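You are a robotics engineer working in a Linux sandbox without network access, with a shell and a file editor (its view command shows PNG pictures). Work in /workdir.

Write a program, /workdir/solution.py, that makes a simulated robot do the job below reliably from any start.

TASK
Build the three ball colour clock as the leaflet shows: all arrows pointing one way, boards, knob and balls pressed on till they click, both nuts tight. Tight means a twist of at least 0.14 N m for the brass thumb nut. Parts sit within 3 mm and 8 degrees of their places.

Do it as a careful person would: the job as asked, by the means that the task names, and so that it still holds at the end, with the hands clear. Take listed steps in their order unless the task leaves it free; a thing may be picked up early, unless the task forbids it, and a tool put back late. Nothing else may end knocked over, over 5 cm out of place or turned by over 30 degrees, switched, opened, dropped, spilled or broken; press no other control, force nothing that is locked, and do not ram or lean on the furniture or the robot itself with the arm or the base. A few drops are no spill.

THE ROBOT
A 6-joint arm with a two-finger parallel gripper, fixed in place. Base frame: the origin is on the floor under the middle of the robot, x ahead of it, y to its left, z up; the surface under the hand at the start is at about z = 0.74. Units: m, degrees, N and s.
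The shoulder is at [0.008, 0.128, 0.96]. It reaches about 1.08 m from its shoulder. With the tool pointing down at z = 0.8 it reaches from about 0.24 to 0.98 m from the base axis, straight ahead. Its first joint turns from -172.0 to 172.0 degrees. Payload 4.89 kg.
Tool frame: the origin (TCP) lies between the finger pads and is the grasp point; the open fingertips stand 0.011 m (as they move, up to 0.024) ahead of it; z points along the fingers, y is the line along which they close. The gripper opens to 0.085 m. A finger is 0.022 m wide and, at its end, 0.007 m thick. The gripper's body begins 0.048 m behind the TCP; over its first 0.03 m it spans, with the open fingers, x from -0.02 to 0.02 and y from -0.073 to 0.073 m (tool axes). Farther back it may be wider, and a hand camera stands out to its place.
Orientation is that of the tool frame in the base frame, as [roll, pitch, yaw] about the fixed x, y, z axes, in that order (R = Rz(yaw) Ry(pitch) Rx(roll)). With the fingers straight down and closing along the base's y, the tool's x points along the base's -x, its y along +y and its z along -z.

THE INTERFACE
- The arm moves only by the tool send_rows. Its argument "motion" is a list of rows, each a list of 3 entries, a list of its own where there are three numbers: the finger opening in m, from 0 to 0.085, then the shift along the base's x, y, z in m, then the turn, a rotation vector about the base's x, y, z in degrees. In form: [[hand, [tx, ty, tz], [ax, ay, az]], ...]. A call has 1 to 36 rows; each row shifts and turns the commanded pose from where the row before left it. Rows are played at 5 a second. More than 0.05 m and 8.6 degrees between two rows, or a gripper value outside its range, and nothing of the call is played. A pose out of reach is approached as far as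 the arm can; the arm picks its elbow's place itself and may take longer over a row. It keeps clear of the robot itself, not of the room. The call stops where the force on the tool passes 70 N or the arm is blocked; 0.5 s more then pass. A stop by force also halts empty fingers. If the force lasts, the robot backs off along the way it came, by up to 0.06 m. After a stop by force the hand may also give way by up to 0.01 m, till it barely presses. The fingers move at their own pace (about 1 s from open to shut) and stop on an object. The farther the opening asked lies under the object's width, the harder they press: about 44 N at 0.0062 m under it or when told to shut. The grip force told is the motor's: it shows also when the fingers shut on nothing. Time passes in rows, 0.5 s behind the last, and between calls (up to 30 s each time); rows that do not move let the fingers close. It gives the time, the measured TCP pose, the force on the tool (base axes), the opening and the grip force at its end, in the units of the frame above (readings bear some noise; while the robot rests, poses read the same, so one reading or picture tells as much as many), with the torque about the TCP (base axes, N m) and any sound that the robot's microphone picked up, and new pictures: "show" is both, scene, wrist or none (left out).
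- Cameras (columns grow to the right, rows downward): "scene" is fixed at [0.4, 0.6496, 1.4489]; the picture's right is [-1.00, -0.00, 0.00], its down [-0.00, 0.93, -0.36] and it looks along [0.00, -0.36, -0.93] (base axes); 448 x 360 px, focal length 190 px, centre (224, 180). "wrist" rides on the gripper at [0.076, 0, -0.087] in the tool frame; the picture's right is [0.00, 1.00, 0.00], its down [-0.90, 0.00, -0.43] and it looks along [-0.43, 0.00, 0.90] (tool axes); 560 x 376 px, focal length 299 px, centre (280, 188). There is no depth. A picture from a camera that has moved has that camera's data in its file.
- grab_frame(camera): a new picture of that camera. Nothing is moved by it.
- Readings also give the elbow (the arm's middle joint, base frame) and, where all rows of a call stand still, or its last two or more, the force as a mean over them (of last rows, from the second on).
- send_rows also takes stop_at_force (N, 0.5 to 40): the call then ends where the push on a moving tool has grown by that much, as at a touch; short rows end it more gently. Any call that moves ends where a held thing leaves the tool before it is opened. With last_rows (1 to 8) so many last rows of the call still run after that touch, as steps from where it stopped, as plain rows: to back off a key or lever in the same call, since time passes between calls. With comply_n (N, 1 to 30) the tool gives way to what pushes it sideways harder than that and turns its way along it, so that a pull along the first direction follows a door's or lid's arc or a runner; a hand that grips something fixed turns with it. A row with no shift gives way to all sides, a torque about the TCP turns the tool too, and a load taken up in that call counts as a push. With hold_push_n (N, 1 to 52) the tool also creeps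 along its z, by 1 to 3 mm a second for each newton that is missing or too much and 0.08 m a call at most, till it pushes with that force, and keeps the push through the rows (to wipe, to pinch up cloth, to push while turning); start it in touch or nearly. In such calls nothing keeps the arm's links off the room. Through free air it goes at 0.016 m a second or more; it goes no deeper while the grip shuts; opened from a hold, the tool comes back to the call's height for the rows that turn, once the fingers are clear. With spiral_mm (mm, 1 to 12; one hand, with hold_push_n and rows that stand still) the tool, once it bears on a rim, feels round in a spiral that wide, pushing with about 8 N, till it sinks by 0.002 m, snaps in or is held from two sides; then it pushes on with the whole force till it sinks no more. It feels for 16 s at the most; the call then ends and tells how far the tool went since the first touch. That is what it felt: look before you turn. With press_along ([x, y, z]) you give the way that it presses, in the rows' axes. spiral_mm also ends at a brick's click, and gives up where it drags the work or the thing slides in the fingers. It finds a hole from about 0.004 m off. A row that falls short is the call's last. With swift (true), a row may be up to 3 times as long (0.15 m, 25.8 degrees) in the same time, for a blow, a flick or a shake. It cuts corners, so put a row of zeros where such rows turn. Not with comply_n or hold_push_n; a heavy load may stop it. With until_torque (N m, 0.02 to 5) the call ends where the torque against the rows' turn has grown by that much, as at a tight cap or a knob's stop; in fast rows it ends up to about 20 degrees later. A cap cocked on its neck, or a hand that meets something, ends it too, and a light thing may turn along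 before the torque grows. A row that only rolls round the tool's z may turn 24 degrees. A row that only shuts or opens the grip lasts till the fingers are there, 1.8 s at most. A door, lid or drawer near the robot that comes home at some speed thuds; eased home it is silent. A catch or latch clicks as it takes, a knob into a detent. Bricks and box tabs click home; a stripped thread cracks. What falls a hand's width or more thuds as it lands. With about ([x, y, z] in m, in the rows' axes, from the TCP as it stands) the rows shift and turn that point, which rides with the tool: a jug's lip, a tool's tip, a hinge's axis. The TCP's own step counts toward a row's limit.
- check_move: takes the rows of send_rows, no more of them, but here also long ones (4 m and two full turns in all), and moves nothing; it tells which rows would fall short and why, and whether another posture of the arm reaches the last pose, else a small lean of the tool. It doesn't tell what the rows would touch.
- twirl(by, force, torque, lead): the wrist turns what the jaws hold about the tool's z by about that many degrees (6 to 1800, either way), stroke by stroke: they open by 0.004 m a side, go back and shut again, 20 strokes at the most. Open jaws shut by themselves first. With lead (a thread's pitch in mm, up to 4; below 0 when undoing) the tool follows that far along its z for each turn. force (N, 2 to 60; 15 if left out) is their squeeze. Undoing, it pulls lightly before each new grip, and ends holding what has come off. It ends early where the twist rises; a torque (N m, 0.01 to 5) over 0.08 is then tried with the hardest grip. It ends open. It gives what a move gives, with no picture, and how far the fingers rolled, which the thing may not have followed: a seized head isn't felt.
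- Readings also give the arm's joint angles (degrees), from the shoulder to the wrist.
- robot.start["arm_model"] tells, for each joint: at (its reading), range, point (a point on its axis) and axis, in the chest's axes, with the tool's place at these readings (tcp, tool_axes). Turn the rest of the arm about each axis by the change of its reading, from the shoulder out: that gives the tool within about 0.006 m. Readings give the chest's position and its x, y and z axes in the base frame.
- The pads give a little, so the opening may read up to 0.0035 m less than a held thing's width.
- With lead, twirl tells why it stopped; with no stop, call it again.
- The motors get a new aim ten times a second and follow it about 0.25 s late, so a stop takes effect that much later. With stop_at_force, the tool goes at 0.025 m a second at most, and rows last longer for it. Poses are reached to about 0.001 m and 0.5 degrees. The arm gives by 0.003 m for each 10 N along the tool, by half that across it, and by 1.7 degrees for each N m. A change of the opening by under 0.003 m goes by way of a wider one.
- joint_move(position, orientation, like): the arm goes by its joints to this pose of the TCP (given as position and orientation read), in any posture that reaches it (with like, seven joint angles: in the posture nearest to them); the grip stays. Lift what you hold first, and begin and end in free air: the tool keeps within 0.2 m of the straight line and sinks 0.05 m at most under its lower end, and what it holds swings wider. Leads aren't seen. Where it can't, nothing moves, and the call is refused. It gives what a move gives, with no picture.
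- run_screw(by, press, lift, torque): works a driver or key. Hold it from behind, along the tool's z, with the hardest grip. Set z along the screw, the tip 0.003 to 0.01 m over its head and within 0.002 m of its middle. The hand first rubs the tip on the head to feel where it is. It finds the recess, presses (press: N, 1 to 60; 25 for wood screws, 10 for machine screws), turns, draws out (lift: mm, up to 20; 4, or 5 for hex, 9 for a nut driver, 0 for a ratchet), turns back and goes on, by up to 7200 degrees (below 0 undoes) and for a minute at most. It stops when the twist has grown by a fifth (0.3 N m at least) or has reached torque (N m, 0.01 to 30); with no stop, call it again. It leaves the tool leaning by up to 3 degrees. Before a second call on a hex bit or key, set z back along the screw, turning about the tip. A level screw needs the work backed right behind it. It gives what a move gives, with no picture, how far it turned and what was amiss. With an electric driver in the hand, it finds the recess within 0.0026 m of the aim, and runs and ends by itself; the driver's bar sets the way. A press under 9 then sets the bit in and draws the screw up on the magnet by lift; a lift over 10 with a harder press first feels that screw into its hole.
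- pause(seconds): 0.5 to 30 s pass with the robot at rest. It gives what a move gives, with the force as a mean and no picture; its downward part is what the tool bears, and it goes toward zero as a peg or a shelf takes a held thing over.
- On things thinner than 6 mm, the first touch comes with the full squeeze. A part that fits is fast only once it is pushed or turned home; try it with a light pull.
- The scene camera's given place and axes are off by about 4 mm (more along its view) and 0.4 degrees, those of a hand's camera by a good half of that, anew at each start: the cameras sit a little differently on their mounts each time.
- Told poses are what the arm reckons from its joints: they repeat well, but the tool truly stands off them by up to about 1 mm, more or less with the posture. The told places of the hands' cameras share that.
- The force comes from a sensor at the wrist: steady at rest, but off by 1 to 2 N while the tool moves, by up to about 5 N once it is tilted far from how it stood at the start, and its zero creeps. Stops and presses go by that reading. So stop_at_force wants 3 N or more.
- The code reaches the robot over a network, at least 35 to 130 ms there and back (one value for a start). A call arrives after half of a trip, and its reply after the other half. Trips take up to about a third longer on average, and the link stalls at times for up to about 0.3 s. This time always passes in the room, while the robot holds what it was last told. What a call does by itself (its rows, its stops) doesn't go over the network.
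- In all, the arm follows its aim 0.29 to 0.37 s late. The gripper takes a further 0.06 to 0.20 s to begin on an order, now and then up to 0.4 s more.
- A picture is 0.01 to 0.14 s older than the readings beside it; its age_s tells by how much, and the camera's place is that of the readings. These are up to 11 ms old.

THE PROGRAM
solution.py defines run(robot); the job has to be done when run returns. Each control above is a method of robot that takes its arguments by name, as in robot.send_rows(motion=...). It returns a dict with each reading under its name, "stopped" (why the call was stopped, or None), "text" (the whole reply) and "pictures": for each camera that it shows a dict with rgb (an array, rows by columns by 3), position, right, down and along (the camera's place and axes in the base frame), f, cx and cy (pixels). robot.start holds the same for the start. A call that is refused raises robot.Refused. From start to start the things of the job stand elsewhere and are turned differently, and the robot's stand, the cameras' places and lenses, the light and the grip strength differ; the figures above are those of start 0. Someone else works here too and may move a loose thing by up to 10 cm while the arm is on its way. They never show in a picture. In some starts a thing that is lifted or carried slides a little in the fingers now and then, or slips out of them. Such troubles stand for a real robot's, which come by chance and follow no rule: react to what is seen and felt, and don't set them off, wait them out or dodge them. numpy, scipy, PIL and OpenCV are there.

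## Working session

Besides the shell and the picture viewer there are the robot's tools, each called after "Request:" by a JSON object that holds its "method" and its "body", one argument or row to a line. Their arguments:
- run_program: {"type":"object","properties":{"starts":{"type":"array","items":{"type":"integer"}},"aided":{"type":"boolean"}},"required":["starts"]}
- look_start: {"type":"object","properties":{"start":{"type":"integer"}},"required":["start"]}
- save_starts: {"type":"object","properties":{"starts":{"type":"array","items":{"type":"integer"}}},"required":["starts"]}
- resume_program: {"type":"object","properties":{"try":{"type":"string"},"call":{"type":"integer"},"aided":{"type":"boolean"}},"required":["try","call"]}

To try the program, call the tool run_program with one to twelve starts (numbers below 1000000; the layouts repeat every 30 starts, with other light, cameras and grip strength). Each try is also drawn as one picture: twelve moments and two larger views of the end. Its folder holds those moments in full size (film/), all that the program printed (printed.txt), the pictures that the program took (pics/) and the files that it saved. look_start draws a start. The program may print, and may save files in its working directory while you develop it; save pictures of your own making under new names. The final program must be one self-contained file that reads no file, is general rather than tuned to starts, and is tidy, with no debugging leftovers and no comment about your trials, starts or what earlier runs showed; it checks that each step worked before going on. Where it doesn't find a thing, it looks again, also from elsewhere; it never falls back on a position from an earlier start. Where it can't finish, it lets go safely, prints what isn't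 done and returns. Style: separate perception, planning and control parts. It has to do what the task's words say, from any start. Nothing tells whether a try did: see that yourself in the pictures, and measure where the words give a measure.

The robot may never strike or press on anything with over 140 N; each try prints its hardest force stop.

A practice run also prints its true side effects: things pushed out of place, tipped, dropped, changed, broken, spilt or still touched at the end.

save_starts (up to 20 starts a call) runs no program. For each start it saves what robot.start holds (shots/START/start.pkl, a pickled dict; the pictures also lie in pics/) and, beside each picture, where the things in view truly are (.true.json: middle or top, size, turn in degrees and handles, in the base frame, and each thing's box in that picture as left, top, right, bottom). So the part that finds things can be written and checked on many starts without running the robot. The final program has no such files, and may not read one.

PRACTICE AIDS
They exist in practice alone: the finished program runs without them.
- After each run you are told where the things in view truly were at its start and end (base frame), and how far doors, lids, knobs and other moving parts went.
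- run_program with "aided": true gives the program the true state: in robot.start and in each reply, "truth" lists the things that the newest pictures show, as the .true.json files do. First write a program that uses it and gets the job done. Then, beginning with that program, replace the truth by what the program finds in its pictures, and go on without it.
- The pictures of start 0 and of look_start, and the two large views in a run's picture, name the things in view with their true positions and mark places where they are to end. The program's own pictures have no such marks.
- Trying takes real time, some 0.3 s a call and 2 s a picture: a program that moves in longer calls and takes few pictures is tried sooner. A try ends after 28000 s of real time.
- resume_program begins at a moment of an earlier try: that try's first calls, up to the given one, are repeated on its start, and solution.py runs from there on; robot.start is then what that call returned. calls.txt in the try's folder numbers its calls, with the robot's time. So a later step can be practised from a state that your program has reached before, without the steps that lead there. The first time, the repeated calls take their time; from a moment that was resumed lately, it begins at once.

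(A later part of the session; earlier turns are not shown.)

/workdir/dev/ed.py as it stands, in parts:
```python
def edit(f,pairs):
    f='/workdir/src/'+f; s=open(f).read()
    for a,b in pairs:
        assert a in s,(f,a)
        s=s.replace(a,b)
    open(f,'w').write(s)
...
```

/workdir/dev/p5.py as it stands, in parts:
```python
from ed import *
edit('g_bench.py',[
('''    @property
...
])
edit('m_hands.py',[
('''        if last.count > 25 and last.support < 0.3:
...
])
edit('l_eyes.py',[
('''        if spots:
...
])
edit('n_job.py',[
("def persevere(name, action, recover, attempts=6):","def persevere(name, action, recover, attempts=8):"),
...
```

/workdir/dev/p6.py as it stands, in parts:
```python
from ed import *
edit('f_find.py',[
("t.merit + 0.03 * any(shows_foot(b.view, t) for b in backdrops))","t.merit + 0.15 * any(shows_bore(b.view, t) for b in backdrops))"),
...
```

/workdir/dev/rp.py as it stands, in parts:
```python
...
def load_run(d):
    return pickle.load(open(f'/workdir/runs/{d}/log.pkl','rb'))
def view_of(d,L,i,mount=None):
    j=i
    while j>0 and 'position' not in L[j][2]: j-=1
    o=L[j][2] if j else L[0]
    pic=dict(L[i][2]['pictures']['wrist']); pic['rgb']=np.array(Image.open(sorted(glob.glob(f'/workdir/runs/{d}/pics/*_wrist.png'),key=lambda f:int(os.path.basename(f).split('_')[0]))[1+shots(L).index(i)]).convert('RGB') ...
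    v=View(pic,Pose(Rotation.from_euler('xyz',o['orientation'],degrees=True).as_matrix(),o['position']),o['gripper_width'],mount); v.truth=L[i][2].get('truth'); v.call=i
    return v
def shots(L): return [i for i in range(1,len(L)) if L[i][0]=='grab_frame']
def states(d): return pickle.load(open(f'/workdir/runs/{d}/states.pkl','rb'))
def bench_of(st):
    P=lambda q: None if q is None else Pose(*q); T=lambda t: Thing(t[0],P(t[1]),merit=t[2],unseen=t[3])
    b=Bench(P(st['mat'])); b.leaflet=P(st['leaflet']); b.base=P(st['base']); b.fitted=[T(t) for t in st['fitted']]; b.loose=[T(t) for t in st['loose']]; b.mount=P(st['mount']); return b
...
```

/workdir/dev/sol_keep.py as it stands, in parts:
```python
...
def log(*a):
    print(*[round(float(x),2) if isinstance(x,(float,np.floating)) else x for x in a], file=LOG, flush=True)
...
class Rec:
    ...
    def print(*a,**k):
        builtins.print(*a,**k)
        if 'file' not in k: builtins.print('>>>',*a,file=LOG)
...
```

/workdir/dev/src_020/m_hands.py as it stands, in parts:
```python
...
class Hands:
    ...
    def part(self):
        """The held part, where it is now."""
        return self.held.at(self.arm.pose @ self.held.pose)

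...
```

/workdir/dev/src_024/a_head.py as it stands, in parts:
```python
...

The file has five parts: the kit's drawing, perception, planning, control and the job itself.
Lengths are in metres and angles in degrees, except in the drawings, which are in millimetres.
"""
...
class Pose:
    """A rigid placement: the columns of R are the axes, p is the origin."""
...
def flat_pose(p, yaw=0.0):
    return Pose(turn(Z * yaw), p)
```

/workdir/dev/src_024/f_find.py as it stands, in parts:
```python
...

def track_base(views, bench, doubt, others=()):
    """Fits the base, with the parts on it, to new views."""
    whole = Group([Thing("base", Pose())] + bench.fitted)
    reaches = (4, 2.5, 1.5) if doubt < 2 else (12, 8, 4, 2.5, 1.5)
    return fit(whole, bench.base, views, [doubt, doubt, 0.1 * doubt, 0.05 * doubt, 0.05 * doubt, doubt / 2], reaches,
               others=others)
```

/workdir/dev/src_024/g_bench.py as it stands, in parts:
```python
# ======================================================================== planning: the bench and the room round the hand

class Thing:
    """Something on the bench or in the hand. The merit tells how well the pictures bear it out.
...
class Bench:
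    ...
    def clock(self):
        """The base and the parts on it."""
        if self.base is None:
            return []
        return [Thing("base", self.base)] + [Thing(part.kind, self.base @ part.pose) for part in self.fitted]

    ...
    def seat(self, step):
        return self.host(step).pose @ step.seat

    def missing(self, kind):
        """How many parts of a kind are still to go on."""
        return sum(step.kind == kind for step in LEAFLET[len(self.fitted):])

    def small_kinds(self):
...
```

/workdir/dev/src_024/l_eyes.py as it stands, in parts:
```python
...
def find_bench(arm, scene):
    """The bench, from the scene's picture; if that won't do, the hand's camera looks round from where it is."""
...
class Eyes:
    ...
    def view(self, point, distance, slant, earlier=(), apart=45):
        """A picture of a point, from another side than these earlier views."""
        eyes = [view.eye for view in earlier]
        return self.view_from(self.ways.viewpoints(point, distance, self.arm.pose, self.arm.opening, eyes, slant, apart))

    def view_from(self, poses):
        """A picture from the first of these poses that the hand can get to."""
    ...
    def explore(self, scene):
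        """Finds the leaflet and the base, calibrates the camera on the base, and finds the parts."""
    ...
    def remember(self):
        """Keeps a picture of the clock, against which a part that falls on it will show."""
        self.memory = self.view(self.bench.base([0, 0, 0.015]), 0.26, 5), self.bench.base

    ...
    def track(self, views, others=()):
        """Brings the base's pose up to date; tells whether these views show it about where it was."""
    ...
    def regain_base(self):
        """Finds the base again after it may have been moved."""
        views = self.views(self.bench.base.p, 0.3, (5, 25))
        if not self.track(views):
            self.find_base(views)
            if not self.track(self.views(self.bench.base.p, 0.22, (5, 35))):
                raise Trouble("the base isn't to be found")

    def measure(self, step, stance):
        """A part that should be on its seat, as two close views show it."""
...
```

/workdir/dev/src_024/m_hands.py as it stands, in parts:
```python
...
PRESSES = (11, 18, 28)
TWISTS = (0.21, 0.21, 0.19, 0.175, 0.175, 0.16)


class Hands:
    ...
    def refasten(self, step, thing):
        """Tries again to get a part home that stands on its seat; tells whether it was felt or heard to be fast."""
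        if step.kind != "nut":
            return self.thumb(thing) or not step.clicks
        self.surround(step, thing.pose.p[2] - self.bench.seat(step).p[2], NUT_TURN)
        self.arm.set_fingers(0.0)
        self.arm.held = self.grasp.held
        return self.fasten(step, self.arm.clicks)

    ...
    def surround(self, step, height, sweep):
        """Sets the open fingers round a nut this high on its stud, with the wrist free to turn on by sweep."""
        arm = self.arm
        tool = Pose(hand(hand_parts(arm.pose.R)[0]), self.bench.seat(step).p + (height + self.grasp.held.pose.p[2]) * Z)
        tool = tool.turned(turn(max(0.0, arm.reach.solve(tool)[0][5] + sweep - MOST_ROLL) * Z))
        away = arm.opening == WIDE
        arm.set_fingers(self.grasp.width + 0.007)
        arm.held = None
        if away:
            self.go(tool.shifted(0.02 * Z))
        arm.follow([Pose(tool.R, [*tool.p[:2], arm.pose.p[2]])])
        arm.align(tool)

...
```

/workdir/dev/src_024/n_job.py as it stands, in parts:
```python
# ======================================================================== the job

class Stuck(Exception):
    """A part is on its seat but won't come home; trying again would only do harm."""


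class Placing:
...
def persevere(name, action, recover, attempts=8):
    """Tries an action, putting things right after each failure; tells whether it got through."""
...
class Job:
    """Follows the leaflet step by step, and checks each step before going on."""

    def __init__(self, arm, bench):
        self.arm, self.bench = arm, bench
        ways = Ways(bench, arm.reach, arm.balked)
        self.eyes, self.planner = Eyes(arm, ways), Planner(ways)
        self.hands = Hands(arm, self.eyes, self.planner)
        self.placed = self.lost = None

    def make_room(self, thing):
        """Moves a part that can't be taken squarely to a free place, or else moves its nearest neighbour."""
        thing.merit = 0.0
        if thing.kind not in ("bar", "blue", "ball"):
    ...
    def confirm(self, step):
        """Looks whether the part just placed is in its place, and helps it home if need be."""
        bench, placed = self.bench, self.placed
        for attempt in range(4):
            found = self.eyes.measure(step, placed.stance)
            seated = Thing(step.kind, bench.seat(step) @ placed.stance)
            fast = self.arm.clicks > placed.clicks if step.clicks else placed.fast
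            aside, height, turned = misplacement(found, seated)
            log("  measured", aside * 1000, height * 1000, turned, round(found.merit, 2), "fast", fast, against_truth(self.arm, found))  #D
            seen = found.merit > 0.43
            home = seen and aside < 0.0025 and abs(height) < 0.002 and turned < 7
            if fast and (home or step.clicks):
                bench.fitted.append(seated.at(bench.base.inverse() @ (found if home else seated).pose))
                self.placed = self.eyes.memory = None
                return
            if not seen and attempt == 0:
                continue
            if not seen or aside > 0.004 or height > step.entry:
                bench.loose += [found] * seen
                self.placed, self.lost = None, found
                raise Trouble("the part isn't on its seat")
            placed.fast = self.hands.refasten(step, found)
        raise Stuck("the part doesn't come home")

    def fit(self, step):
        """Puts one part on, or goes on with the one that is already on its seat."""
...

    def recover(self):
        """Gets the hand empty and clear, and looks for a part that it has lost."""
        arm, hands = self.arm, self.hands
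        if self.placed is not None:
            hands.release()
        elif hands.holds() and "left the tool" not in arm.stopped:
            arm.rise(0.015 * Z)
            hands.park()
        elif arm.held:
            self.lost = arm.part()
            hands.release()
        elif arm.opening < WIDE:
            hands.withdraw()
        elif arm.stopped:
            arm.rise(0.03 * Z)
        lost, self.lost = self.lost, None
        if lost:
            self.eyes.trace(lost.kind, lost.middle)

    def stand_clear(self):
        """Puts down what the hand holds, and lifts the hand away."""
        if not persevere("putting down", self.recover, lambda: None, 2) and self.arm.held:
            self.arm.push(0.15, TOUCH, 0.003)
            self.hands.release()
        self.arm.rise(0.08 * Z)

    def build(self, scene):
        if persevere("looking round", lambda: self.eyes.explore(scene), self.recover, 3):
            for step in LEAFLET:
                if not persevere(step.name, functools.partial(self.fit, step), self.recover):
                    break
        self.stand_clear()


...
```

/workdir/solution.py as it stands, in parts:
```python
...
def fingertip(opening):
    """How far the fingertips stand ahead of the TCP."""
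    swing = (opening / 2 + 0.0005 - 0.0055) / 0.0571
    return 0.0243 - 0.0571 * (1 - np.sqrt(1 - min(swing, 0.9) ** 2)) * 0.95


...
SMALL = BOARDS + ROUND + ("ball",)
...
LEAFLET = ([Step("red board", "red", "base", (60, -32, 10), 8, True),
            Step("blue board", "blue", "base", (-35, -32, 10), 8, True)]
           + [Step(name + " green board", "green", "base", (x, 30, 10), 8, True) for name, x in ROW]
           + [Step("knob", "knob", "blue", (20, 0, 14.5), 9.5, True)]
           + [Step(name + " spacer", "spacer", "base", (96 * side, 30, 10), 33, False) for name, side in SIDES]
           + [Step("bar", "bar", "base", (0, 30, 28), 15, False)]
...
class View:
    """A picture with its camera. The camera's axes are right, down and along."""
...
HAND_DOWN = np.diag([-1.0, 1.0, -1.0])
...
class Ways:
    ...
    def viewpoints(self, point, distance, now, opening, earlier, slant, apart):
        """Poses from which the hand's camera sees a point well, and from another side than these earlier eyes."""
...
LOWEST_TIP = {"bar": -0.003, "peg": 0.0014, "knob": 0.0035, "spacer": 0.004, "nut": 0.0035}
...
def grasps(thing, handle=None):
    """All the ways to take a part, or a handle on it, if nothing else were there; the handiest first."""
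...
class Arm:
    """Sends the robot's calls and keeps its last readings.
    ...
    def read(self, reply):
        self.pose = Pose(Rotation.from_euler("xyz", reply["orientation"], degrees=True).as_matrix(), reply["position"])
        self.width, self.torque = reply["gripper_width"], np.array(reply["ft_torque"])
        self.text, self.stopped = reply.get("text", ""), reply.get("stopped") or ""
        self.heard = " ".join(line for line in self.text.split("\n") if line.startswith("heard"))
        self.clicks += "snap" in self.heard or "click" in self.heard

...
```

```bash
cd /workdir/dev; cat ed.py; cat > p7.py <<'EOF'
from ed import *
edit('a_head.py', [('''The file has five parts: the kit's drawing, perception, planning, control and the job itself.
''', '''After some geometry come the kit's drawing, perception, planning, control and the job itself.
''')])
edit('g_bench.py', [
('planning: the bench and the room round the hand', 'planning: the bench and the hand'),
('''        return sum(step.kind == kind for step in LEAFLET[len(self.fitted):])
''', '''        return sum(step.kind == kind for step in LEAFLET) - sum(part.kind == kind for part in self.fitted)
''')])
edit('f_find.py', [('''def track_base(''', '''def is_missing(view, bench, thing):
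    """Whether a view shows the place of a part of the clock, but not the part."""
    found = fit(thing.shape, thing.pose, [view], [1, 1, 0.3, 0.1, 0.1, 1], (2.5, 1.5), others=bench.clock())
    return found.count > 25 and found.support < 0.4


def track_base(''')])
edit('l_eyes.py', [('''        eyes = [view.eye for view in earlier]
        return self.view_from(self.ways.viewpoints(point, distance, self.arm.pose, self.arm.opening, eyes, slant, apart))
''', '''        arm, eyes = self.arm, [view.eye for view in earlier]
        return self.view_from(self.ways.viewpoints(point, distance, arm.pose, arm.opening, eyes, slant, apart))
''')])
edit('m_hands.py', [
('''TWISTS = (0.21, 0.21, 0.19, 0.175, 0.175, 0.16)
''', '''TWISTS = (0.21, 0.21, 0.19, 0.175, 0.175, 0.16)
NUT_IN_HAND = Thing("nut", Pose(HAND_DOWN, (fingertip(0.021) + LOWEST_TIP["nut"]) * Z))
'''),
('''        self.arm.held = self.grasp.held
''', '''        self.arm.held = NUT_IN_HAND
'''),
('''self.bench.seat(step).p + (height + self.grasp.held.pose.p[2]) * Z)''', '''self.bench.seat(step).p + (height + NUT_IN_HAND.pose.p[2]) * Z)'''),
])
edit('n_job.py', [
('''# ======================================================================== the job

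''', '''# ======================================================================== the job

SEEN = 0.43


'''),
('''    """Follows the leaflet step by step, and checks each step before going on."""

    def __init__(self, arm, bench):
        self.arm, self.bench = arm, bench
''', '''    """Follows the leaflet, checks each step before going on, and strikes it off the list of steps that are left."""

    def __init__(self, arm, bench, left):
        self.arm, self.bench, self.left = arm, bench, left
'''),
('found.merit > 0.43', 'found.merit > SEEN'),
('''    def recover(self):
''', '''    def review(self):
        """Looks at the whole clock; the step of a part that has come off is to be done again."""
        bench, eyes = self.bench, self.eyes
        eyes.remember()
        view = eyes.memory[0]
        if not eyes.track([view]):
            eyes.regain_base()
        doubted = [i for i, thing in enumerate(bench.clock()[1:]) if is_missing(view, bench, thing)]
        gone = [i for i in doubted if eyes.measure(LEAFLET[i], Pose()).merit < SEEN]
        log("review", doubted, gone)  #D
        self.left += [LEAFLET[i] for i in gone]
        bench.fitted = [part for i, part in enumerate(bench.fitted) if i not in gone]

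    def recover(self):
'''),
])
s=open('/workdir/src/n_job.py').read()
s=s[:s.index('    def build(self, scene):')]+'''    def work(self):
        """Does the steps that are left, in their order; tells whether it got through."""
        while self.left and persevere(self.left[0].name, lambda: self.fit(self.left[0]), self.recover):
            del self.left[0]
        return not self.left

    def build(self, scene):
        if persevere("looking round", lambda: self.eyes.explore(scene), self.recover, 3) and self.work():
            persevere("last look", self.review, self.recover, 2)
            self.work()
        self.stand_clear()


def run(robot):
    arm, scene, left = Arm(robot), View(robot.start["pictures"]["scene"]), list(LEAFLET)
    try:
        Job(arm, find_bench(arm, scene), left).build(scene)
    except Trouble as trouble:
        print(trouble)
    print("Not done: " + ", ".join(step.name for step in left) if left else "The clock is built.")
'''
open('/workdir/src/n_job.py','w').write(s)
EOF
python3 p7.py; cd ..; sh mk.sh final; python3 dev/chk.py; grep -n "^# ====" solution.py; grep -n "functools" solution.py | wc -l
cd dev; OMP_NUM_THREADS=1 python3 - <<'EOF'
from rp import *
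print(NUT_IN_HAND.pose.p, NUT_IN_HAND.middle)
th=Thing('nut',flat_pose([0.5,0.4,0.748])); g=grasps(th)[0]; print(g.held.pose.p, g.width)
d='024_start110'; L=load_run(d); st=[s for s in states(d) if len(s['fitted'])==13][0]
b=bench_of(st); v=view_of(d,L,[k for k in shots(L) if k>st['call']][0],b.mount); b.base=track_base([v],b,1.0).pose
print([is_missing(v,b,t) for t in b.clock()[1:]], is_missing(v,b,Thing('ball',b.seat(LEAFLET[-1]))), [b.missing(k) for k in SMALL])
EOF
```

```text
def edit(f,pairs):
    f='/workdir/src/'+f; s=open(f).read()
    for a,b in pairs:
        assert a in s,(f,a)
        s=s.replace(a,b)
    open(f,'w').write(s)
def block(f,a,b,new):
    f='/workdir/src/'+f; s=open(f).read(); i=s.index(a); j=s.index(b,i) if b else len(s)
    open(f,'w').write(s[:i]+new+s[j:])
undefined set()
unused ['_', 'run']
unknown attrs set()
long [] lines 2324
18:# ======================================================================== geometry
110:# ======================================================================== the kit's drawing
432:# ======================================================================== perception: pictures and edges
630:# ======================================================================== perception: finding things
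1124:# ======================================================================== planning: the bench and the hand
1268:# ======================================================================== planning: the arm's reach and its ways
1419:# ======================================================================== planning: grasps and places
1641:# ======================================================================== control: the arm
1724:# ======================================================================== control: looking
1923:# ======================================================================== control: handling parts
2155:# ======================================================================== the job
6
[0.    0.    0.028] [0.    0.    0.021]
[0.    0.    0.028] 0.02108181667099672
[False, False, False, False, False, False, False, False, False, False, False, False, False] True [0, 0, 0, 0, 0, 0, 1]
```

```bash
cd /workdir; cp solution.py dev/sol_028.py
```

```text
(no output)
```

Request:
{"method": "run_program", "body": {
  "starts": [120,121,122,124,127,129,136,139,142,146,148,149],
  "aided": false
}}

```text
start 120: the program ran to its end; ended at 1254 s after 498 calls; force stops 0; side effects: none; picture: runs/028_start120/film.png
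truly, at the start (base frame, m): clock kit base middle [0.455, 0.467, 0.769], turned -45.0 degrees; black ball bar middle [0.362, 0.373, 0.765], turned -45.0 degrees; cream spacer middle [0.273, 0.489, 0.757], turned -137.0 degrees; blue controller board middle [0.226, 0.646, 0.76], turned -44.0 degrees; red timekeeper board middle [0.132, 0.622, 0.746], turned -102.0 degrees; green lamp board middle [0.221, 0.474, 0.755], turned 72.0 degrees; green lamp board middle [0.147, 0.704, 0.747], turned -7.0 degrees; green lamp board middle [0.141, 0.528, 0.755], turned -84.0 degrees; orange setting knob middle [0.168, 0.448, 0.747], turned -100.0 degrees; brass thumb nut middle [0.555, 0.508, 0.749], turned -178.0 degrees; brass thumb nut middle [0.471, 0.255, 0.755], turned -55.0 degrees; white diffuser ball middle [0.73, 0.238, 0.76], turned 110.0 degrees; white diffuser ball middle [0.449, 0.164, 0.76], turned 125.0 degrees; white diffuser ball middle [0.755, 0.376, 0.76], turned -33.0 degrees; grey project board middle [0.42, 0.431, 0.749], turned -45.0 degrees
truly, at the end (base frame, m): clock kit base middle [0.456, 0.466, 0.769], turned -45.0 degrees; black ball bar middle [0.477, 0.488, 0.782], turned 135.0 degrees; blue controller board middle [0.408, 0.468, 0.77], turned -44.0 degrees; red timekeeper board middle [0.475, 0.401, 0.764], turned -45.0 degrees; orange setting knob middle [0.422, 0.454, 0.78], turned -162.0 degrees; brass thumb nut middle [0.545, 0.42, 0.788], turned -158.0 degrees; brass thumb nut middle [0.409, 0.555, 0.788], turned -4.0 degrees; white diffuser ball middle [0.444, 0.52, 0.801], turned -161.0 degrees; white diffuser ball middle [0.477, 0.488, 0.801], turned -114.0 degrees; white diffuser ball middle [0.509, 0.456, 0.801], turned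 151.0 degrees; grey project board middle [0.42, 0.431, 0.749], turned -45.0 degrees; colour clock leaflet middle [0.634, 0.67, 0.873], turned -50.0 degrees
red board: the fingers didn't close on the part
The clock is built.

start 121: the program ran to its end; ended at 1387 s after 549 calls; force stops 0; side effects: none; picture: runs/028_start121/film.png
truly, at the start (base frame, m): clock kit base middle [0.349, 0.502, 0.769], turned -45.0 degrees; black ball bar middle [0.241, 0.414, 0.765], turned 154.0 degrees; blue controller board middle [0.168, 0.842, 0.752], turned 30.0 degrees; red timekeeper board middle [0.046, 0.659, 0.752], turned 76.0 degrees; green lamp board middle [0.072, 0.452, 0.747], turned -98.0 degrees; green lamp board middle [0.264, 0.722, 0.753], turned 105.0 degrees; green lamp board middle [-0.018, 0.611, 0.747], turned -176.0 degrees; brass thumb nut middle [0.585, 0.298, 0.755], turned 139.0 degrees; brass thumb nut middle [0.558, 0.232, 0.747], turned -169.0 degrees; white diffuser ball middle [0.377, 0.327, 0.768], turned -63.0 degrees; white diffuser ball middle [0.703, 0.435, 0.76], turned 98.0 degrees; white diffuser ball middle [0.566, 0.117, 0.76], turned -109.0 degrees; grey project board middle [0.314, 0.467, 0.749], turned -45.0 degrees; colour clock leaflet middle [0.541, 0.69, 0.873], turned -34.0 degrees
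truly, at the end (base frame, m): clock kit base middle [0.349, 0.502, 0.769], turned -45.0 degrees; black ball bar middle [0.371, 0.523, 0.782], turned 135.0 degrees; blue controller board middle [0.302, 0.504, 0.77], turned -45.0 degrees; red timekeeper board middle [0.369, 0.437, 0.765], turned -46.0 degrees; orange setting knob middle [0.316, 0.49, 0.78], turned -22.0 degrees; brass thumb nut middle [0.303, 0.591, 0.788], turned 72.0 degrees; brass thumb nut middle [0.438, 0.455, 0.788], turned 126.0 degrees; white diffuser ball middle [0.403, 0.49, 0.801], turned -161.0 degrees; white diffuser ball middle [0.371, 0.523, 0.801], turned -129.0 degrees; white diffuser ball middle [0.338, 0.556, 0.801], turned 99.0 degrees; grey project board middle [0.314, 0.467, 0.749], turned -45.0 degrees; colour clock leaflet middle [0.541, 0.69, 0.873], turned -34.0 degrees
The clock is built.

start 122: the program ran to its end; ended at 1511 s after 581 calls; force stops 0; side effects: none; picture: runs/028_start122/film.png
truly, at the start (base frame, m): clock kit base middle [0.385, 0.537, 0.769], turned -45.0 degrees; black ball bar middle [0.256, 0.434, 0.761], turned 157.0 degrees; cream spacer middle [0.368, 0.712, 0.749], turned 112.0 degrees; cream spacer middle [0.258, 0.623, 0.757], turned -42.0 degrees; blue controller board middle [0.154, 0.88, 0.752], turned -113.0 degrees; red timekeeper board middle [0.143, 0.576, 0.754], turned -102.0 degrees; green lamp board middle [0.182, 0.606, 0.755], turned 150.0 degrees; green lamp board middle [0.284, 0.705, 0.755], turned -165.0 degrees; green lamp board middle [0.18, 0.752, 0.755], turned -108.0 degrees; brass thumb nut middle [0.651, 0.41, 0.749], turned 167.0 degrees; brass thumb nut middle [0.519, 0.195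, 0.747], turned 70.0 degrees; white diffuser ball middle [0.706, 0.296, 0.757], turned 35.0 degrees; white diffuser ball middle [0.643, 0.514, 0.757], turned -152.0 degrees; white diffuser ball middle [0.458, 0.371, 0.768], turned -2.0 degrees; grey project board middle [0.349, 0.502, 0.749], turned -45.0 degrees
truly, at the end (base frame, m): clock kit base middle [0.384, 0.537, 0.769], turned -45.0 degrees; black ball bar middle [0.406, 0.559, 0.782], turned -45.0 degrees; blue controller board middle [0.337, 0.539, 0.77], turned -45.0 degrees; red timekeeper board middle [0.404, 0.472, 0.763], turned -45.0 degrees; orange setting knob middle [0.351, 0.525, 0.78], turned -3.0 degrees; brass thumb nut middle [0.338, 0.626, 0.788], turned 74.0 degrees; brass thumb nut middle [0.474, 0.49, 0.788], turned 19.0 degrees; white diffuser ball middle [0.406, 0.559, 0.801], turned -103.0 degrees; white diffuser ball middle [0.373, 0.591, 0.801], turned -146.0 degrees; white diffuser ball middle [0.438, 0.526, 0.801], turned -143.0 degrees; grey project board middle [0.349, 0.502, 0.749], turned -45.0 degrees; colour clock leaflet middle [0.586, 0.725, 0.873], turned -38.0 degrees
The clock is built.

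start 124: the program ran to its end; ended at 1563 s after 629 calls; force stops 0; side effects: none; picture: runs/028_start124/film.png
truly, at the start (base frame, m): clock kit base middle [0.385, 0.608, 0.769], turned -45.0 degrees; black ball bar middle [0.274, 0.493, 0.761], turned -69.0 degrees; blue controller board middle [0.098, 0.591, 0.756], turned 143.0 degrees; red timekeeper board middle [0.166, 0.834, 0.754], turned 59.0 degrees; green lamp board middle [0.078, 0.807, 0.747], turned 155.0 degrees; green lamp board middle [0.087, 0.74, 0.755], turned -64.0 degrees; green lamp board middle [0.217, 0.68, 0.755], turned -147.0 degrees; brass thumb nut middle [0.468, 0.27, 0.755], turned -55.0 degrees; brass thumb nut middle [0.524, 0.306, 0.755], turned 66.0 degrees; white diffuser ball middle [0.357, 0.323, 0.76], turned 165.0 degrees; white diffuser ball middle [0.742, 0.553, 0.76], turned -95.0 degrees; white diffuser ball middle [0.589, 0.433, 0.768], turned -127.0 degrees; grey project board middle [0.349, 0.573, 0.749], turned -45.0 degrees
truly, at the end (base frame, m): clock kit base middle [0.384, 0.608, 0.769], turned -45.0 degrees; black ball bar middle [0.406, 0.629, 0.782], turned -45.0 degrees; blue controller board middle [0.337, 0.61, 0.77], turned -45.0 degrees; red timekeeper board middle [0.404, 0.543, 0.763], turned -45.0 degrees; orange setting knob middle [0.351, 0.596, 0.78], turned 2.0 degrees; brass thumb nut middle [0.338, 0.697, 0.788], turned -4.0 degrees; brass thumb nut middle [0.473, 0.561, 0.788], turned -151.0 degrees; white diffuser ball middle [0.438, 0.597, 0.801], turned 114.0 degrees; white diffuser ball middle [0.373, 0.662, 0.801], turned -20.0 degrees; white diffuser ball middle [0.406, 0.629, 0.801], turned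 -166.0 degrees; grey project board middle [0.349, 0.573, 0.749], turned -45.0 degrees; colour clock leaflet middle [0.556, 0.763, 0.873], turned -38.0 degrees
right spacer: the part is no longer there
right ball: the part doesn't go on
right ball: the part doesn't go on
The clock is built.

start 127: the program ran to its end; ended at 1264 s after 494 calls; force stops 0; side effects: none; picture: runs/028_start127/film.png
truly, at the start (base frame, m): clock kit base middle [0.416, 0.581, 0.769], turned -58.0 degrees; black ball bar middle [0.16, 0.673, 0.755], turned -118.0 degrees; cream spacer middle [0.031, 0.818, 0.749], turned -119.0 degrees; cream spacer middle [0.164, 0.537, 0.749], turned -126.0 degrees; blue controller board middle [0.3, 0.782, 0.76], turned -166.0 degrees; red timekeeper board middle [0.149, 0.843, 0.75], turned -72.0 degrees; green lamp board middle [0.223, 0.812, 0.755], turned 33.0 degrees; green lamp board middle [0.223, 0.963, 0.747], turned 102.0 degrees; green lamp board middle [0.288, 0.952, 0.747], turned -67.0 degrees; orange setting knob middle [0.521, 0.638, 0.747], turned -47.0 degrees; brass thumb nut middle [0.629, 0.403, 0.755], turned -170.0 degrees; brass thumb nut middle [0.483, 0.38, 0.755], turned -18.0 degrees; white diffuser ball middle [0.409, 0.332, 0.768], turned 17.0 degrees; white diffuser ball middle [0.496, 0.214, 0.76], turned -41.0 degrees; white diffuser ball middle [0.272, 0.526, 0.768], turned -180.0 degrees; grey project board middle [0.349, 0.573, 0.749], turned -45.0 degrees
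truly, at the end (base frame, m): clock kit base middle [0.416, 0.581, 0.769], turned -58.0 degrees; black ball bar middle [0.441, 0.597, 0.782], turned -58.0 degrees; blue controller board middle [0.37, 0.594, 0.77], turned -58.0 degrees; red timekeeper board middle [0.421, 0.513, 0.763], turned -58.0 degrees; orange setting knob middle [0.381, 0.577, 0.78], turned 124.0 degrees; brass thumb nut middle [0.39, 0.678, 0.788], turned -18.0 degrees; brass thumb nut middle [0.492, 0.516, 0.788], turned 32.0 degrees; white diffuser ball middle [0.416, 0.636, 0.801], turned -30.0 degrees; white diffuser ball middle [0.466, 0.558, 0.801], turned -74.0 degrees; white diffuser ball middle [0.441, 0.597, 0.801], turned 31.0 degrees; grey project board middle [0.349, 0.573, 0.749], turned -45.0 degrees; colour clock leaflet middle [0.584, 0.796, 0.873], turned -45.0 degrees
left green board: the part is no longer there
The clock is built.

start 129: the program ran to its end; ended at 2093 s after 791 calls; force stops 0; side effects: none; picture: runs/028_start129/film.png
truly, at the start (base frame, m): clock kit base middle [0.349, 0.573, 0.769], turned -45.0 degrees; black ball bar middle [0.256, 0.479, 0.765], turned -45.0 degrees; blue controller board middle [0.005, 0.622, 0.757], turned 17.0 degrees; red timekeeper board middle [0.181, 0.642, 0.754], turned 117.0 degrees; green lamp board middle [0.219, 0.852, 0.747], turned -73.0 degrees; green lamp board middle [0.168, 0.43, 0.747], turned -10.0 degrees; green lamp board middle [-0.016, 0.725, 0.747], turned -29.0 degrees; brass thumb nut middle [0.429, 0.647, 0.751], turned -43.0 degrees; brass thumb nut middle [0.496, 0.58, 0.747], turned 124.0 degrees; white diffuser ball middle [0.446, 0.433, 0.768], turned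 43.0 degrees; white diffuser ball middle [0.494, 0.345, 0.768], turned 60.0 degrees; white diffuser ball middle [0.387, 0.326, 0.768], turned -64.0 degrees; colour clock leaflet middle [0.564, 0.705, 0.873], turned -46.0 degrees; grey project board middle [0.314, 0.537, 0.749], turned -45.0 degrees
truly, at the end (base frame, m): clock kit base middle [0.349, 0.573, 0.769], turned -45.0 degrees; black ball bar middle [0.37, 0.594, 0.782], turned 135.0 degrees; blue controller board middle [0.302, 0.575, 0.77], turned -45.0 degrees; red timekeeper board middle [0.369, 0.508, 0.764], turned -45.0 degrees; orange setting knob middle [0.316, 0.561, 0.78], turned -67.0 degrees; brass thumb nut middle [0.438, 0.526, 0.788], turned -87.0 degrees; brass thumb nut middle [0.303, 0.662, 0.788], turned -176.0 degrees; white diffuser ball middle [0.403, 0.562, 0.801], turned -103.0 degrees; white diffuser ball middle [0.338, 0.627, 0.801], turned -175.0 degrees; white diffuser ball middle [0.37, 0.594, 0.801], turned -13.0 degrees; colour clock leaflet middle [0.564, 0.705, 0.873], turned -46.0 degrees; grey project board middle [0.314, 0.538, 0.749], turned -45.0 degrees
middle ball: the part doesn't go on
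middle ball: the part doesn't go on
middle ball: the part slipped out of the fingers
middle ball: the part doesn't go on
The clock is built.

start 136: the program ran to its end; ended at 2400 s after 953 calls; force stops 0; side effects: none; picture: runs/028_start136/film.png
truly, at the start (base frame, m): clock kit base middle [0.526, 0.467, 0.769], turned -45.0 degrees; black ball bar middle [0.303, 0.44, 0.76], turned -19.0 degrees; cream spacer middle [0.369, 0.305, 0.749], turned -140.0 degrees; cream spacer middle [0.375, 0.728, 0.757], turned -56.0 degrees; blue controller board middle [0.395, 0.835, 0.752], turned -71.0 degrees; red timekeeper board middle [0.156, 0.574, 0.746], turned 138.0 degrees; green lamp board middle [0.192, 0.544, 0.755], turned 24.0 degrees; green lamp board middle [0.433, 0.697, 0.753], turned -119.0 degrees; green lamp board middle [0.533, 0.611, 0.747], turned -69.0 degrees; orange setting knob middle [0.25, 0.629, 0.755], turned -153.0 degrees; brass thumb nut middle [0.454, 0.25, 0.751], turned 137.0 degrees; brass thumb nut middle [0.626, 0.521, 0.747], turned 125.0 degrees; white diffuser ball middle [0.617, 0.344, 0.768], turned 95.0 degrees; white diffuser ball middle [0.569, 0.165, 0.768], turned 81.0 degrees; white diffuser ball middle [0.888, 0.217, 0.76], turned -10.0 degrees; grey project board middle [0.491, 0.431, 0.749], turned -45.0 degrees
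truly, at the end (base frame, m): clock kit base middle [0.525, 0.467, 0.769], turned -45.0 degrees; black ball bar middle [0.547, 0.488, 0.782], turned -45.0 degrees; blue controller board middle [0.478, 0.469, 0.77], turned -45.0 degrees; red timekeeper board middle [0.545, 0.402, 0.763], turned -45.0 degrees; orange setting knob middle [0.492, 0.455, 0.78], turned -86.0 degrees; brass thumb nut middle [0.615, 0.42, 0.788], turned -77.0 degrees; brass thumb nut middle [0.479, 0.556, 0.788], turned 155.0 degrees; white diffuser ball middle [0.579, 0.456, 0.801], turned -132.0 degrees; white diffuser ball middle [0.514, 0.521, 0.801], turned 18.0 degrees; white diffuser ball middle [0.547, 0.488, 0.801], turned -57.0 degrees; grey project board middle [0.491, 0.431, 0.749], turned -45.0 degrees; colour clock leaflet middle [0.7, 0.693, 0.873], turned -50.0 degrees
right spacer: the part slipped out of the fingers
left nut: the part slipped out of the fingers
right nut: the part slipped out of the fingers
middle ball: the part doesn't go on
middle ball: the part doesn't go on
middle ball: the part doesn't go on
The clock is built.

start 139: the program ran to its end; ended at 1867 s after 767 calls; force stops 0; side effects: none; picture: runs/028_start139/film.png
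truly, at the start (base frame, m): clock kit base middle [0.526, 0.467, 0.769], turned -45.0 degrees; black ball bar middle [0.248, 0.438, 0.747], turned 137.0 degrees; cream spacer middle [0.339, 0.61, 0.757], turned -65.0 degrees; cream spacer middle [0.146, 0.62, 0.749], turned 80.0 degrees; blue controller board middle [0.315, 0.692, 0.76], turned 129.0 degrees; red timekeeper board middle [0.38, 0.352, 0.754], turned 7.0 degrees; green lamp board middle [0.334, 0.754, 0.747], turned -87.0 degrees; green lamp board middle [0.226, 0.631, 0.752], turned -51.0 degrees; green lamp board middle [0.368, 0.641, 0.755], turned -68.0 degrees; orange setting knob middle [0.192, 0.57, 0.755], turned 13.0 degrees; white diffuser ball middle [0.608, 0.279, 0.768], turned -47.0 degrees; white diffuser ball middle [0.766, 0.114, 0.76], turned 11.0 degrees; white diffuser ball middle [0.542, 0.132, 0.76], turned -119.0 degrees
truly, at the end (base frame, m): clock kit base middle [0.526, 0.467, 0.769], turned -45.0 degrees; black ball bar middle [0.547, 0.488, 0.782], turned 135.0 degrees; blue controller board middle [0.479, 0.469, 0.77], turned -45.0 degrees; red timekeeper board middle [0.546, 0.402, 0.763], turned -45.0 degrees; orange setting knob middle [0.493, 0.455, 0.78], turned 152.0 degrees; brass thumb nut middle [0.615, 0.42, 0.788], turned -35.0 degrees; brass thumb nut middle [0.479, 0.556, 0.788], turned 22.0 degrees; white diffuser ball middle [0.58, 0.456, 0.801], turned -163.0 degrees; white diffuser ball middle [0.547, 0.488, 0.801], turned 69.0 degrees; white diffuser ball middle [0.514, 0.521, 0.801], turned -157.0 degrees; grey project board middle [0.491, 0.431, 0.749], turned -45.0 degrees; colour clock leaflet middle [0.699, 0.682, 0.873], turned -31.0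 degrees
left nut: the part slipped out of the fingers
middle ball: the part doesn't go on
middle ball: the part doesn't go on
The clock is built.

start 142: the program ran to its end; ended at 1574 s after 640 calls; force stops 0; side effects: none; picture: runs/028_start142/film.png
truly, at the start (base frame, m): clock kit base middle [0.526, 0.537, 0.769], turned -45.0 degrees; black ball bar middle [0.408, 0.381, 0.754], turned 140.0 degrees; cream spacer middle [0.247, 0.79, 0.749], turned 154.0 degrees; blue controller board middle [0.196, 0.741, 0.752], turned 78.0 degrees; red timekeeper board middle [0.442, 0.775, 0.746], turned -90.0 degrees; green lamp board middle [0.31, 0.732, 0.755], turned 51.0 degrees; green lamp board middle [0.111, 0.664, 0.747], turned 77.0 degrees; green lamp board middle [0.297, 0.842, 0.747], turned 112.0 degrees; brass thumb nut middle [0.369, 0.543, 0.755], turned 58.0 degrees; brass thumb nut middle [0.735, 0.473, 0.751], turned 134.0 degrees; white diffuser ball middle [0.794, 0.197, 0.76], turned 52.0 degrees; white diffuser ball middle [0.544, 0.354, 0.768], turned 43.0 degrees; white diffuser ball middle [0.655, 0.419, 0.768], turned -64.0 degrees; grey project board middle [0.491, 0.502, 0.749], turned -45.0 degrees
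truly, at the end (base frame, m): clock kit base middle [0.526, 0.538, 0.769], turned -45.0 degrees; black ball bar middle [0.547, 0.559, 0.782], turned -45.0 degrees; blue controller board middle [0.479, 0.54, 0.77], turned -45.0 degrees; red timekeeper board middle [0.546, 0.472, 0.763], turned -45.0 degrees; orange setting knob middle [0.493, 0.526, 0.78], turned -16.0 degrees; brass thumb nut middle [0.48, 0.627, 0.788], turned 8.0 degrees; brass thumb nut middle [0.615, 0.491, 0.788], turned 24.0 degrees; white diffuser ball middle [0.579, 0.527, 0.801], turned -68.0 degrees; white diffuser ball middle [0.515, 0.592, 0.801], turned 111.0 degrees; white diffuser ball middle [0.547, 0.559, 0.801], turned 14.0 degrees; grey project board middle [0.491, 0.502, 0.749], turned -45.0 degrees; colour clock leaflet middle [0.754, 0.712, 0.873], turned -62.0 degrees
right spacer: the part slipped out of the fingers
left ball: the part doesn't go on
The clock is built.

start 146: the program ran to its end; ended at 1586 s after 611 calls; force stops 0; side effects: none; picture: runs/028_start146/film.png
truly, at the start (base frame, m): clock kit base middle [0.491, 0.431, 0.769], turned -45.0 degrees; black ball bar middle [0.397, 0.338, 0.765], turned -45.0 degrees; cream spacer middle [0.242, 0.7, 0.749], turned -98.0 degrees; blue controller board middle [0.343, 0.568, 0.76], turned -23.0 degrees; red timekeeper board middle [0.18, 0.546, 0.754], turned -93.0 degrees; green lamp board middle [0.125, 0.476, 0.747], turned -135.0 degrees; green lamp board middle [0.301, 0.494, 0.755], turned -47.0 degrees; green lamp board middle [0.176, 0.701, 0.747], turned -36.0 degrees; orange setting knob middle [0.212, 0.512, 0.755], turned 110.0 degrees; brass thumb nut middle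 [0.518, 0.27, 0.755], turned -36.0 degrees; white diffuser ball middle [0.598, 0.112, 0.768], turned 1.0 degrees; white diffuser ball middle [0.85, 0.139, 0.76], turned -12.0 degrees; white diffuser ball middle [0.667, 0.156, 0.768], turned 130.0 degrees
truly, at the end (base frame, m): clock kit base middle [0.491, 0.431, 0.769], turned -45.0 degrees; black ball bar middle [0.512, 0.452, 0.782], turned 135.0 degrees; blue controller board middle [0.443, 0.433, 0.77], turned -45.0 degrees; red timekeeper board middle [0.51, 0.366, 0.763], turned -45.0 degrees; orange setting knob middle [0.457, 0.419, 0.78], turned 172.0 degrees; brass thumb nut middle [0.444, 0.52, 0.788], turned -83.0 degrees; brass thumb nut middle [0.58, 0.384, 0.788], turned -158.0 degrees; white diffuser ball middle [0.544, 0.42, 0.801], turned 147.0 degrees; white diffuser ball middle [0.512, 0.452, 0.801], turned 84.0 degrees; white diffuser ball middle [0.479, 0.485, 0.801], turned -168.0 degrees; grey project board middle [0.455, 0.396, 0.749], turned -45.0 degrees; colour clock leaflet middle [0.758, 0.529, 0.873], turned -41.0 degrees
right nut: the part slipped out of the fingers
left ball: the part doesn't go on
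The clock is built.

start 148: the program ran to its end; ended at 1320 s after 512 calls; force stops 0; side effects: none; picture: runs/028_start148/film.png
truly, at the start (base frame, m): clock kit base middle [0.491, 0.502, 0.769], turned -45.0 degrees; black ball bar middle [0.34, 0.488, 0.763], turned -36.0 degrees; cream spacer middle [0.281, 0.4, 0.749], turned -134.0 degrees; blue controller board middle [0.163, 0.777, 0.752], turned 58.0 degrees; red timekeeper board middle [0.401, 0.711, 0.754], turned -171.0 degrees; green lamp board middle [0.237, 0.449, 0.747], turned -26.0 degrees; green lamp board middle [0.126, 0.645, 0.747], turned 94.0 degrees; green lamp board middle [0.31, 0.8, 0.747], turned -159.0 degrees; white diffuser ball middle [0.494, 0.259, 0.768], turned -82.0 degrees; white diffuser ball middle [0.825, 0.316, 0.76], turned -55.0 degrees; white diffuser ball middle [0.693, 0.259, 0.768], turned 11.0 degrees
truly, at the end (base frame, m): clock kit base middle [0.491, 0.502, 0.769], turned -45.0 degrees; black ball bar middle [0.512, 0.523, 0.782], turned 135.0 degrees; blue controller board middle [0.443, 0.504, 0.77], turned -45.0 degrees; red timekeeper board middle [0.511, 0.437, 0.763], turned -44.0 degrees; orange setting knob middle [0.458, 0.49, 0.78], turned 45.0 degrees; brass thumb nut middle [0.58, 0.456, 0.788], turned -78.0 degrees; brass thumb nut middle [0.444, 0.591, 0.788], turned 71.0 degrees; white diffuser ball middle [0.512, 0.523, 0.801], turned 151.0 degrees; white diffuser ball middle [0.479, 0.556, 0.801], turned -52.0 degrees; white diffuser ball middle [0.544, 0.491, 0.801], turned 77.0 degrees; grey project board middle [0.455, 0.467, 0.749], turned -45.0 degrees; colour clock leaflet middle [0.666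, 0.729, 0.873], turned -58.0 degrees
The clock is built.

start 149: the program ran to its end; ended at 1514 s after 576 calls; force stops 0; side effects: none; picture: runs/028_start149/film.png
truly, at the start (base frame, m): clock kit base middle [0.346, 0.583, 0.769], turned 144.0 degrees; black ball bar middle [0.108, 0.538, 0.754], turned -52.0 degrees; cream spacer middle [0.196, 0.427, 0.747], turned 127.0 degrees; cream spacer middle [0.255, 0.871, 0.749], turned -146.0 degrees; blue controller board middle [0.032, 0.74, 0.757], turned -30.0 degrees; red timekeeper board middle [0.097, 0.857, 0.746], turned 38.0 degrees; green lamp board middle [0.197, 0.879, 0.747], turned -112.0 degrees; green lamp board middle [-0.013, 0.624, 0.747], turned -33.0 degrees; green lamp board middle [0.137, 0.621, 0.755], turned -18.0 degrees; orange setting knob middle [0.42, 0.671, 0.747], turned 165.0 degrees; brass thumb nut middle [0.43, 0.417, 0.755], turned -68.0 degrees; brass thumb nut middle [0.231, 0.39, 0.747], turned 68.0 degrees; white diffuser ball middle [0.603, 0.576, 0.759], turned 18.0 degrees; white diffuser ball middle [0.553, 0.331, 0.768], turned -157.0 degrees; white diffuser ball middle [0.445, 0.235, 0.768], turned -38.0 degrees; grey project board middle [0.314, 0.537, 0.749], turned -45.0 degrees
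truly, at the end (base frame, m): clock kit base middle [0.345, 0.583, 0.769], turned 144.0 degrees; black ball bar middle [0.328, 0.559, 0.782], turned -36.0 degrees; blue controller board middle [0.393, 0.588, 0.77], turned 144.0 degrees; red timekeeper board middle [0.316, 0.644, 0.763], turned 144.0 degrees; orange setting knob middle [0.376, 0.6, 0.78], turned 114.0 degrees; brass thumb nut middle [0.25, 0.615, 0.788], turned 126.0 degrees; brass thumb nut middle [0.406, 0.502, 0.788], turned 7.0 degrees; white diffuser ball middle [0.291, 0.586, 0.801], turned -162.0 degrees; white diffuser ball middle [0.365, 0.532, 0.801], turned -89.0 degrees; white diffuser ball middle [0.328, 0.559, 0.801], turned -82.0 degrees; grey project board middle [0.314, 0.538, 0.749], turned -45.0 degrees; colour clock leaflet middle [0.516, 0.805, 0.873], turned -43.0 degrees
right ball: the part doesn't go on
The clock is built.
```

```bash
cd /workdir; ls runs/028_start121 runs/028_start121/film; ls runs/028_start121/pics | head -5; cat runs/028_start121/pics/*_wrist.json | head -c 600; echo; head -5 runs/028_start121/calls.txt; cat dev/u.py | head -40
```

```text
runs/028_start121:
calls.txt
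film
film.png
pics
printed.txt
solution.py

runs/028_start121/film:
00_0s.png
01_39s.png
02_107s.png
03_153s.png
04_220s.png
05_310s.png
06_388s.png
07_541s.png
08_780s.png
09_1009s.png
10_1190s.png
11_1387s.png
000_scene.json
000_scene.png
000_wrist.json
000_wrist.png
002_wrist.json
{"position": [0.3657, 0.3363, 1.1054], "right": [0.0009, 1.0, -0.0002], "down": [0.9029, -0.0007, 0.4299], "along": [0.4299, -0.0006, -0.9029], "f": 299.0, "cx": 280.0, "cy": 188.0, "age_s": 0.025}{"position": [0.2651, 0.5734, 1.1725], "right": [0.2606, 0.9655, 0.002], "down": [0.8701, -0.2358, 0.4328], "along": [0.4184, -0.1111, -0.9015], "f": 299.0, "cx": 280.0, "cy": 188.0, "age_s": 0.019}{"position": [0.3477, 0.5019, 0.9602], "right": [0.258, 0.9661, -0.0007], "down": [0.9508, -0.2537, 0.1778], "along": [0.1716, -0.0465, -0.9841], "f": 299.0, "cx": 280.0, "cy": 188.0, "age_s": 0.013}{"posi
1 2.9 s send_rows
2 3.0 s grab_frame
3 6.0 s send_rows
4 6.2 s grab_frame
5 8.5 s send_rows
import pickle,glob,cv2,numpy as np,json
def proj(p,P):
    d=np.asarray(P,float)-p['position']
    z=d@p['along']
    return np.stack([p['cx']+p['f']*(d@p['right'])/z,p['cy']+p['f']*(d@p['down'])/z],-1)
def ray(p,uv):
    uv=np.asarray(uv,float)
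    return p['along']+((uv[...,0:1]-p['cx'])*p['right']+(uv[...,1:2]-p['cy'])*p['down'])/p['f']
def onz(p,uv,z):
    r=ray(p,uv); return p['position']+r*((z-p['position'][2])/r[...,2:3])
def ortho(p,c,yaw,w,h,res):
    a=np.radians(yaw); ex=np.array([np.cos(a),np.sin(a),0]); ey=np.array([-np.sin(a),np.cos(a),0])
    xs=(np.arange(int(w/res))-int(w/res)/2+.5)*res; ys=-(np.arange(int(h/res))-int(h/res)/2+.5)*res
    P=np.asarray(c)+xs[None,:,None]*ex+ys[:,None,None]*ey
    uv=(proj(p,P)-0.5).astype(np.float32)
    return cv2.remap(p['rgb'],uv[...,0],uv[...,1],cv2.INTER_CUBIC)
def gam(im,g=0.6): return (255*(im/255.)**g).astype(np.uint8)
def grid(ims,n):
    ims=list(ims)
    while len(ims)%n: ims.append(np.zeros_like(ims[0]))
    return np.vstack([np.hstack(ims[i:i+n]) for i in range(0,len(ims),n)])
def save(f,im): cv2.imwrite('/workdir/pics/'+f+'.png',np.ascontiguousarray(im[...,::-1]))
```

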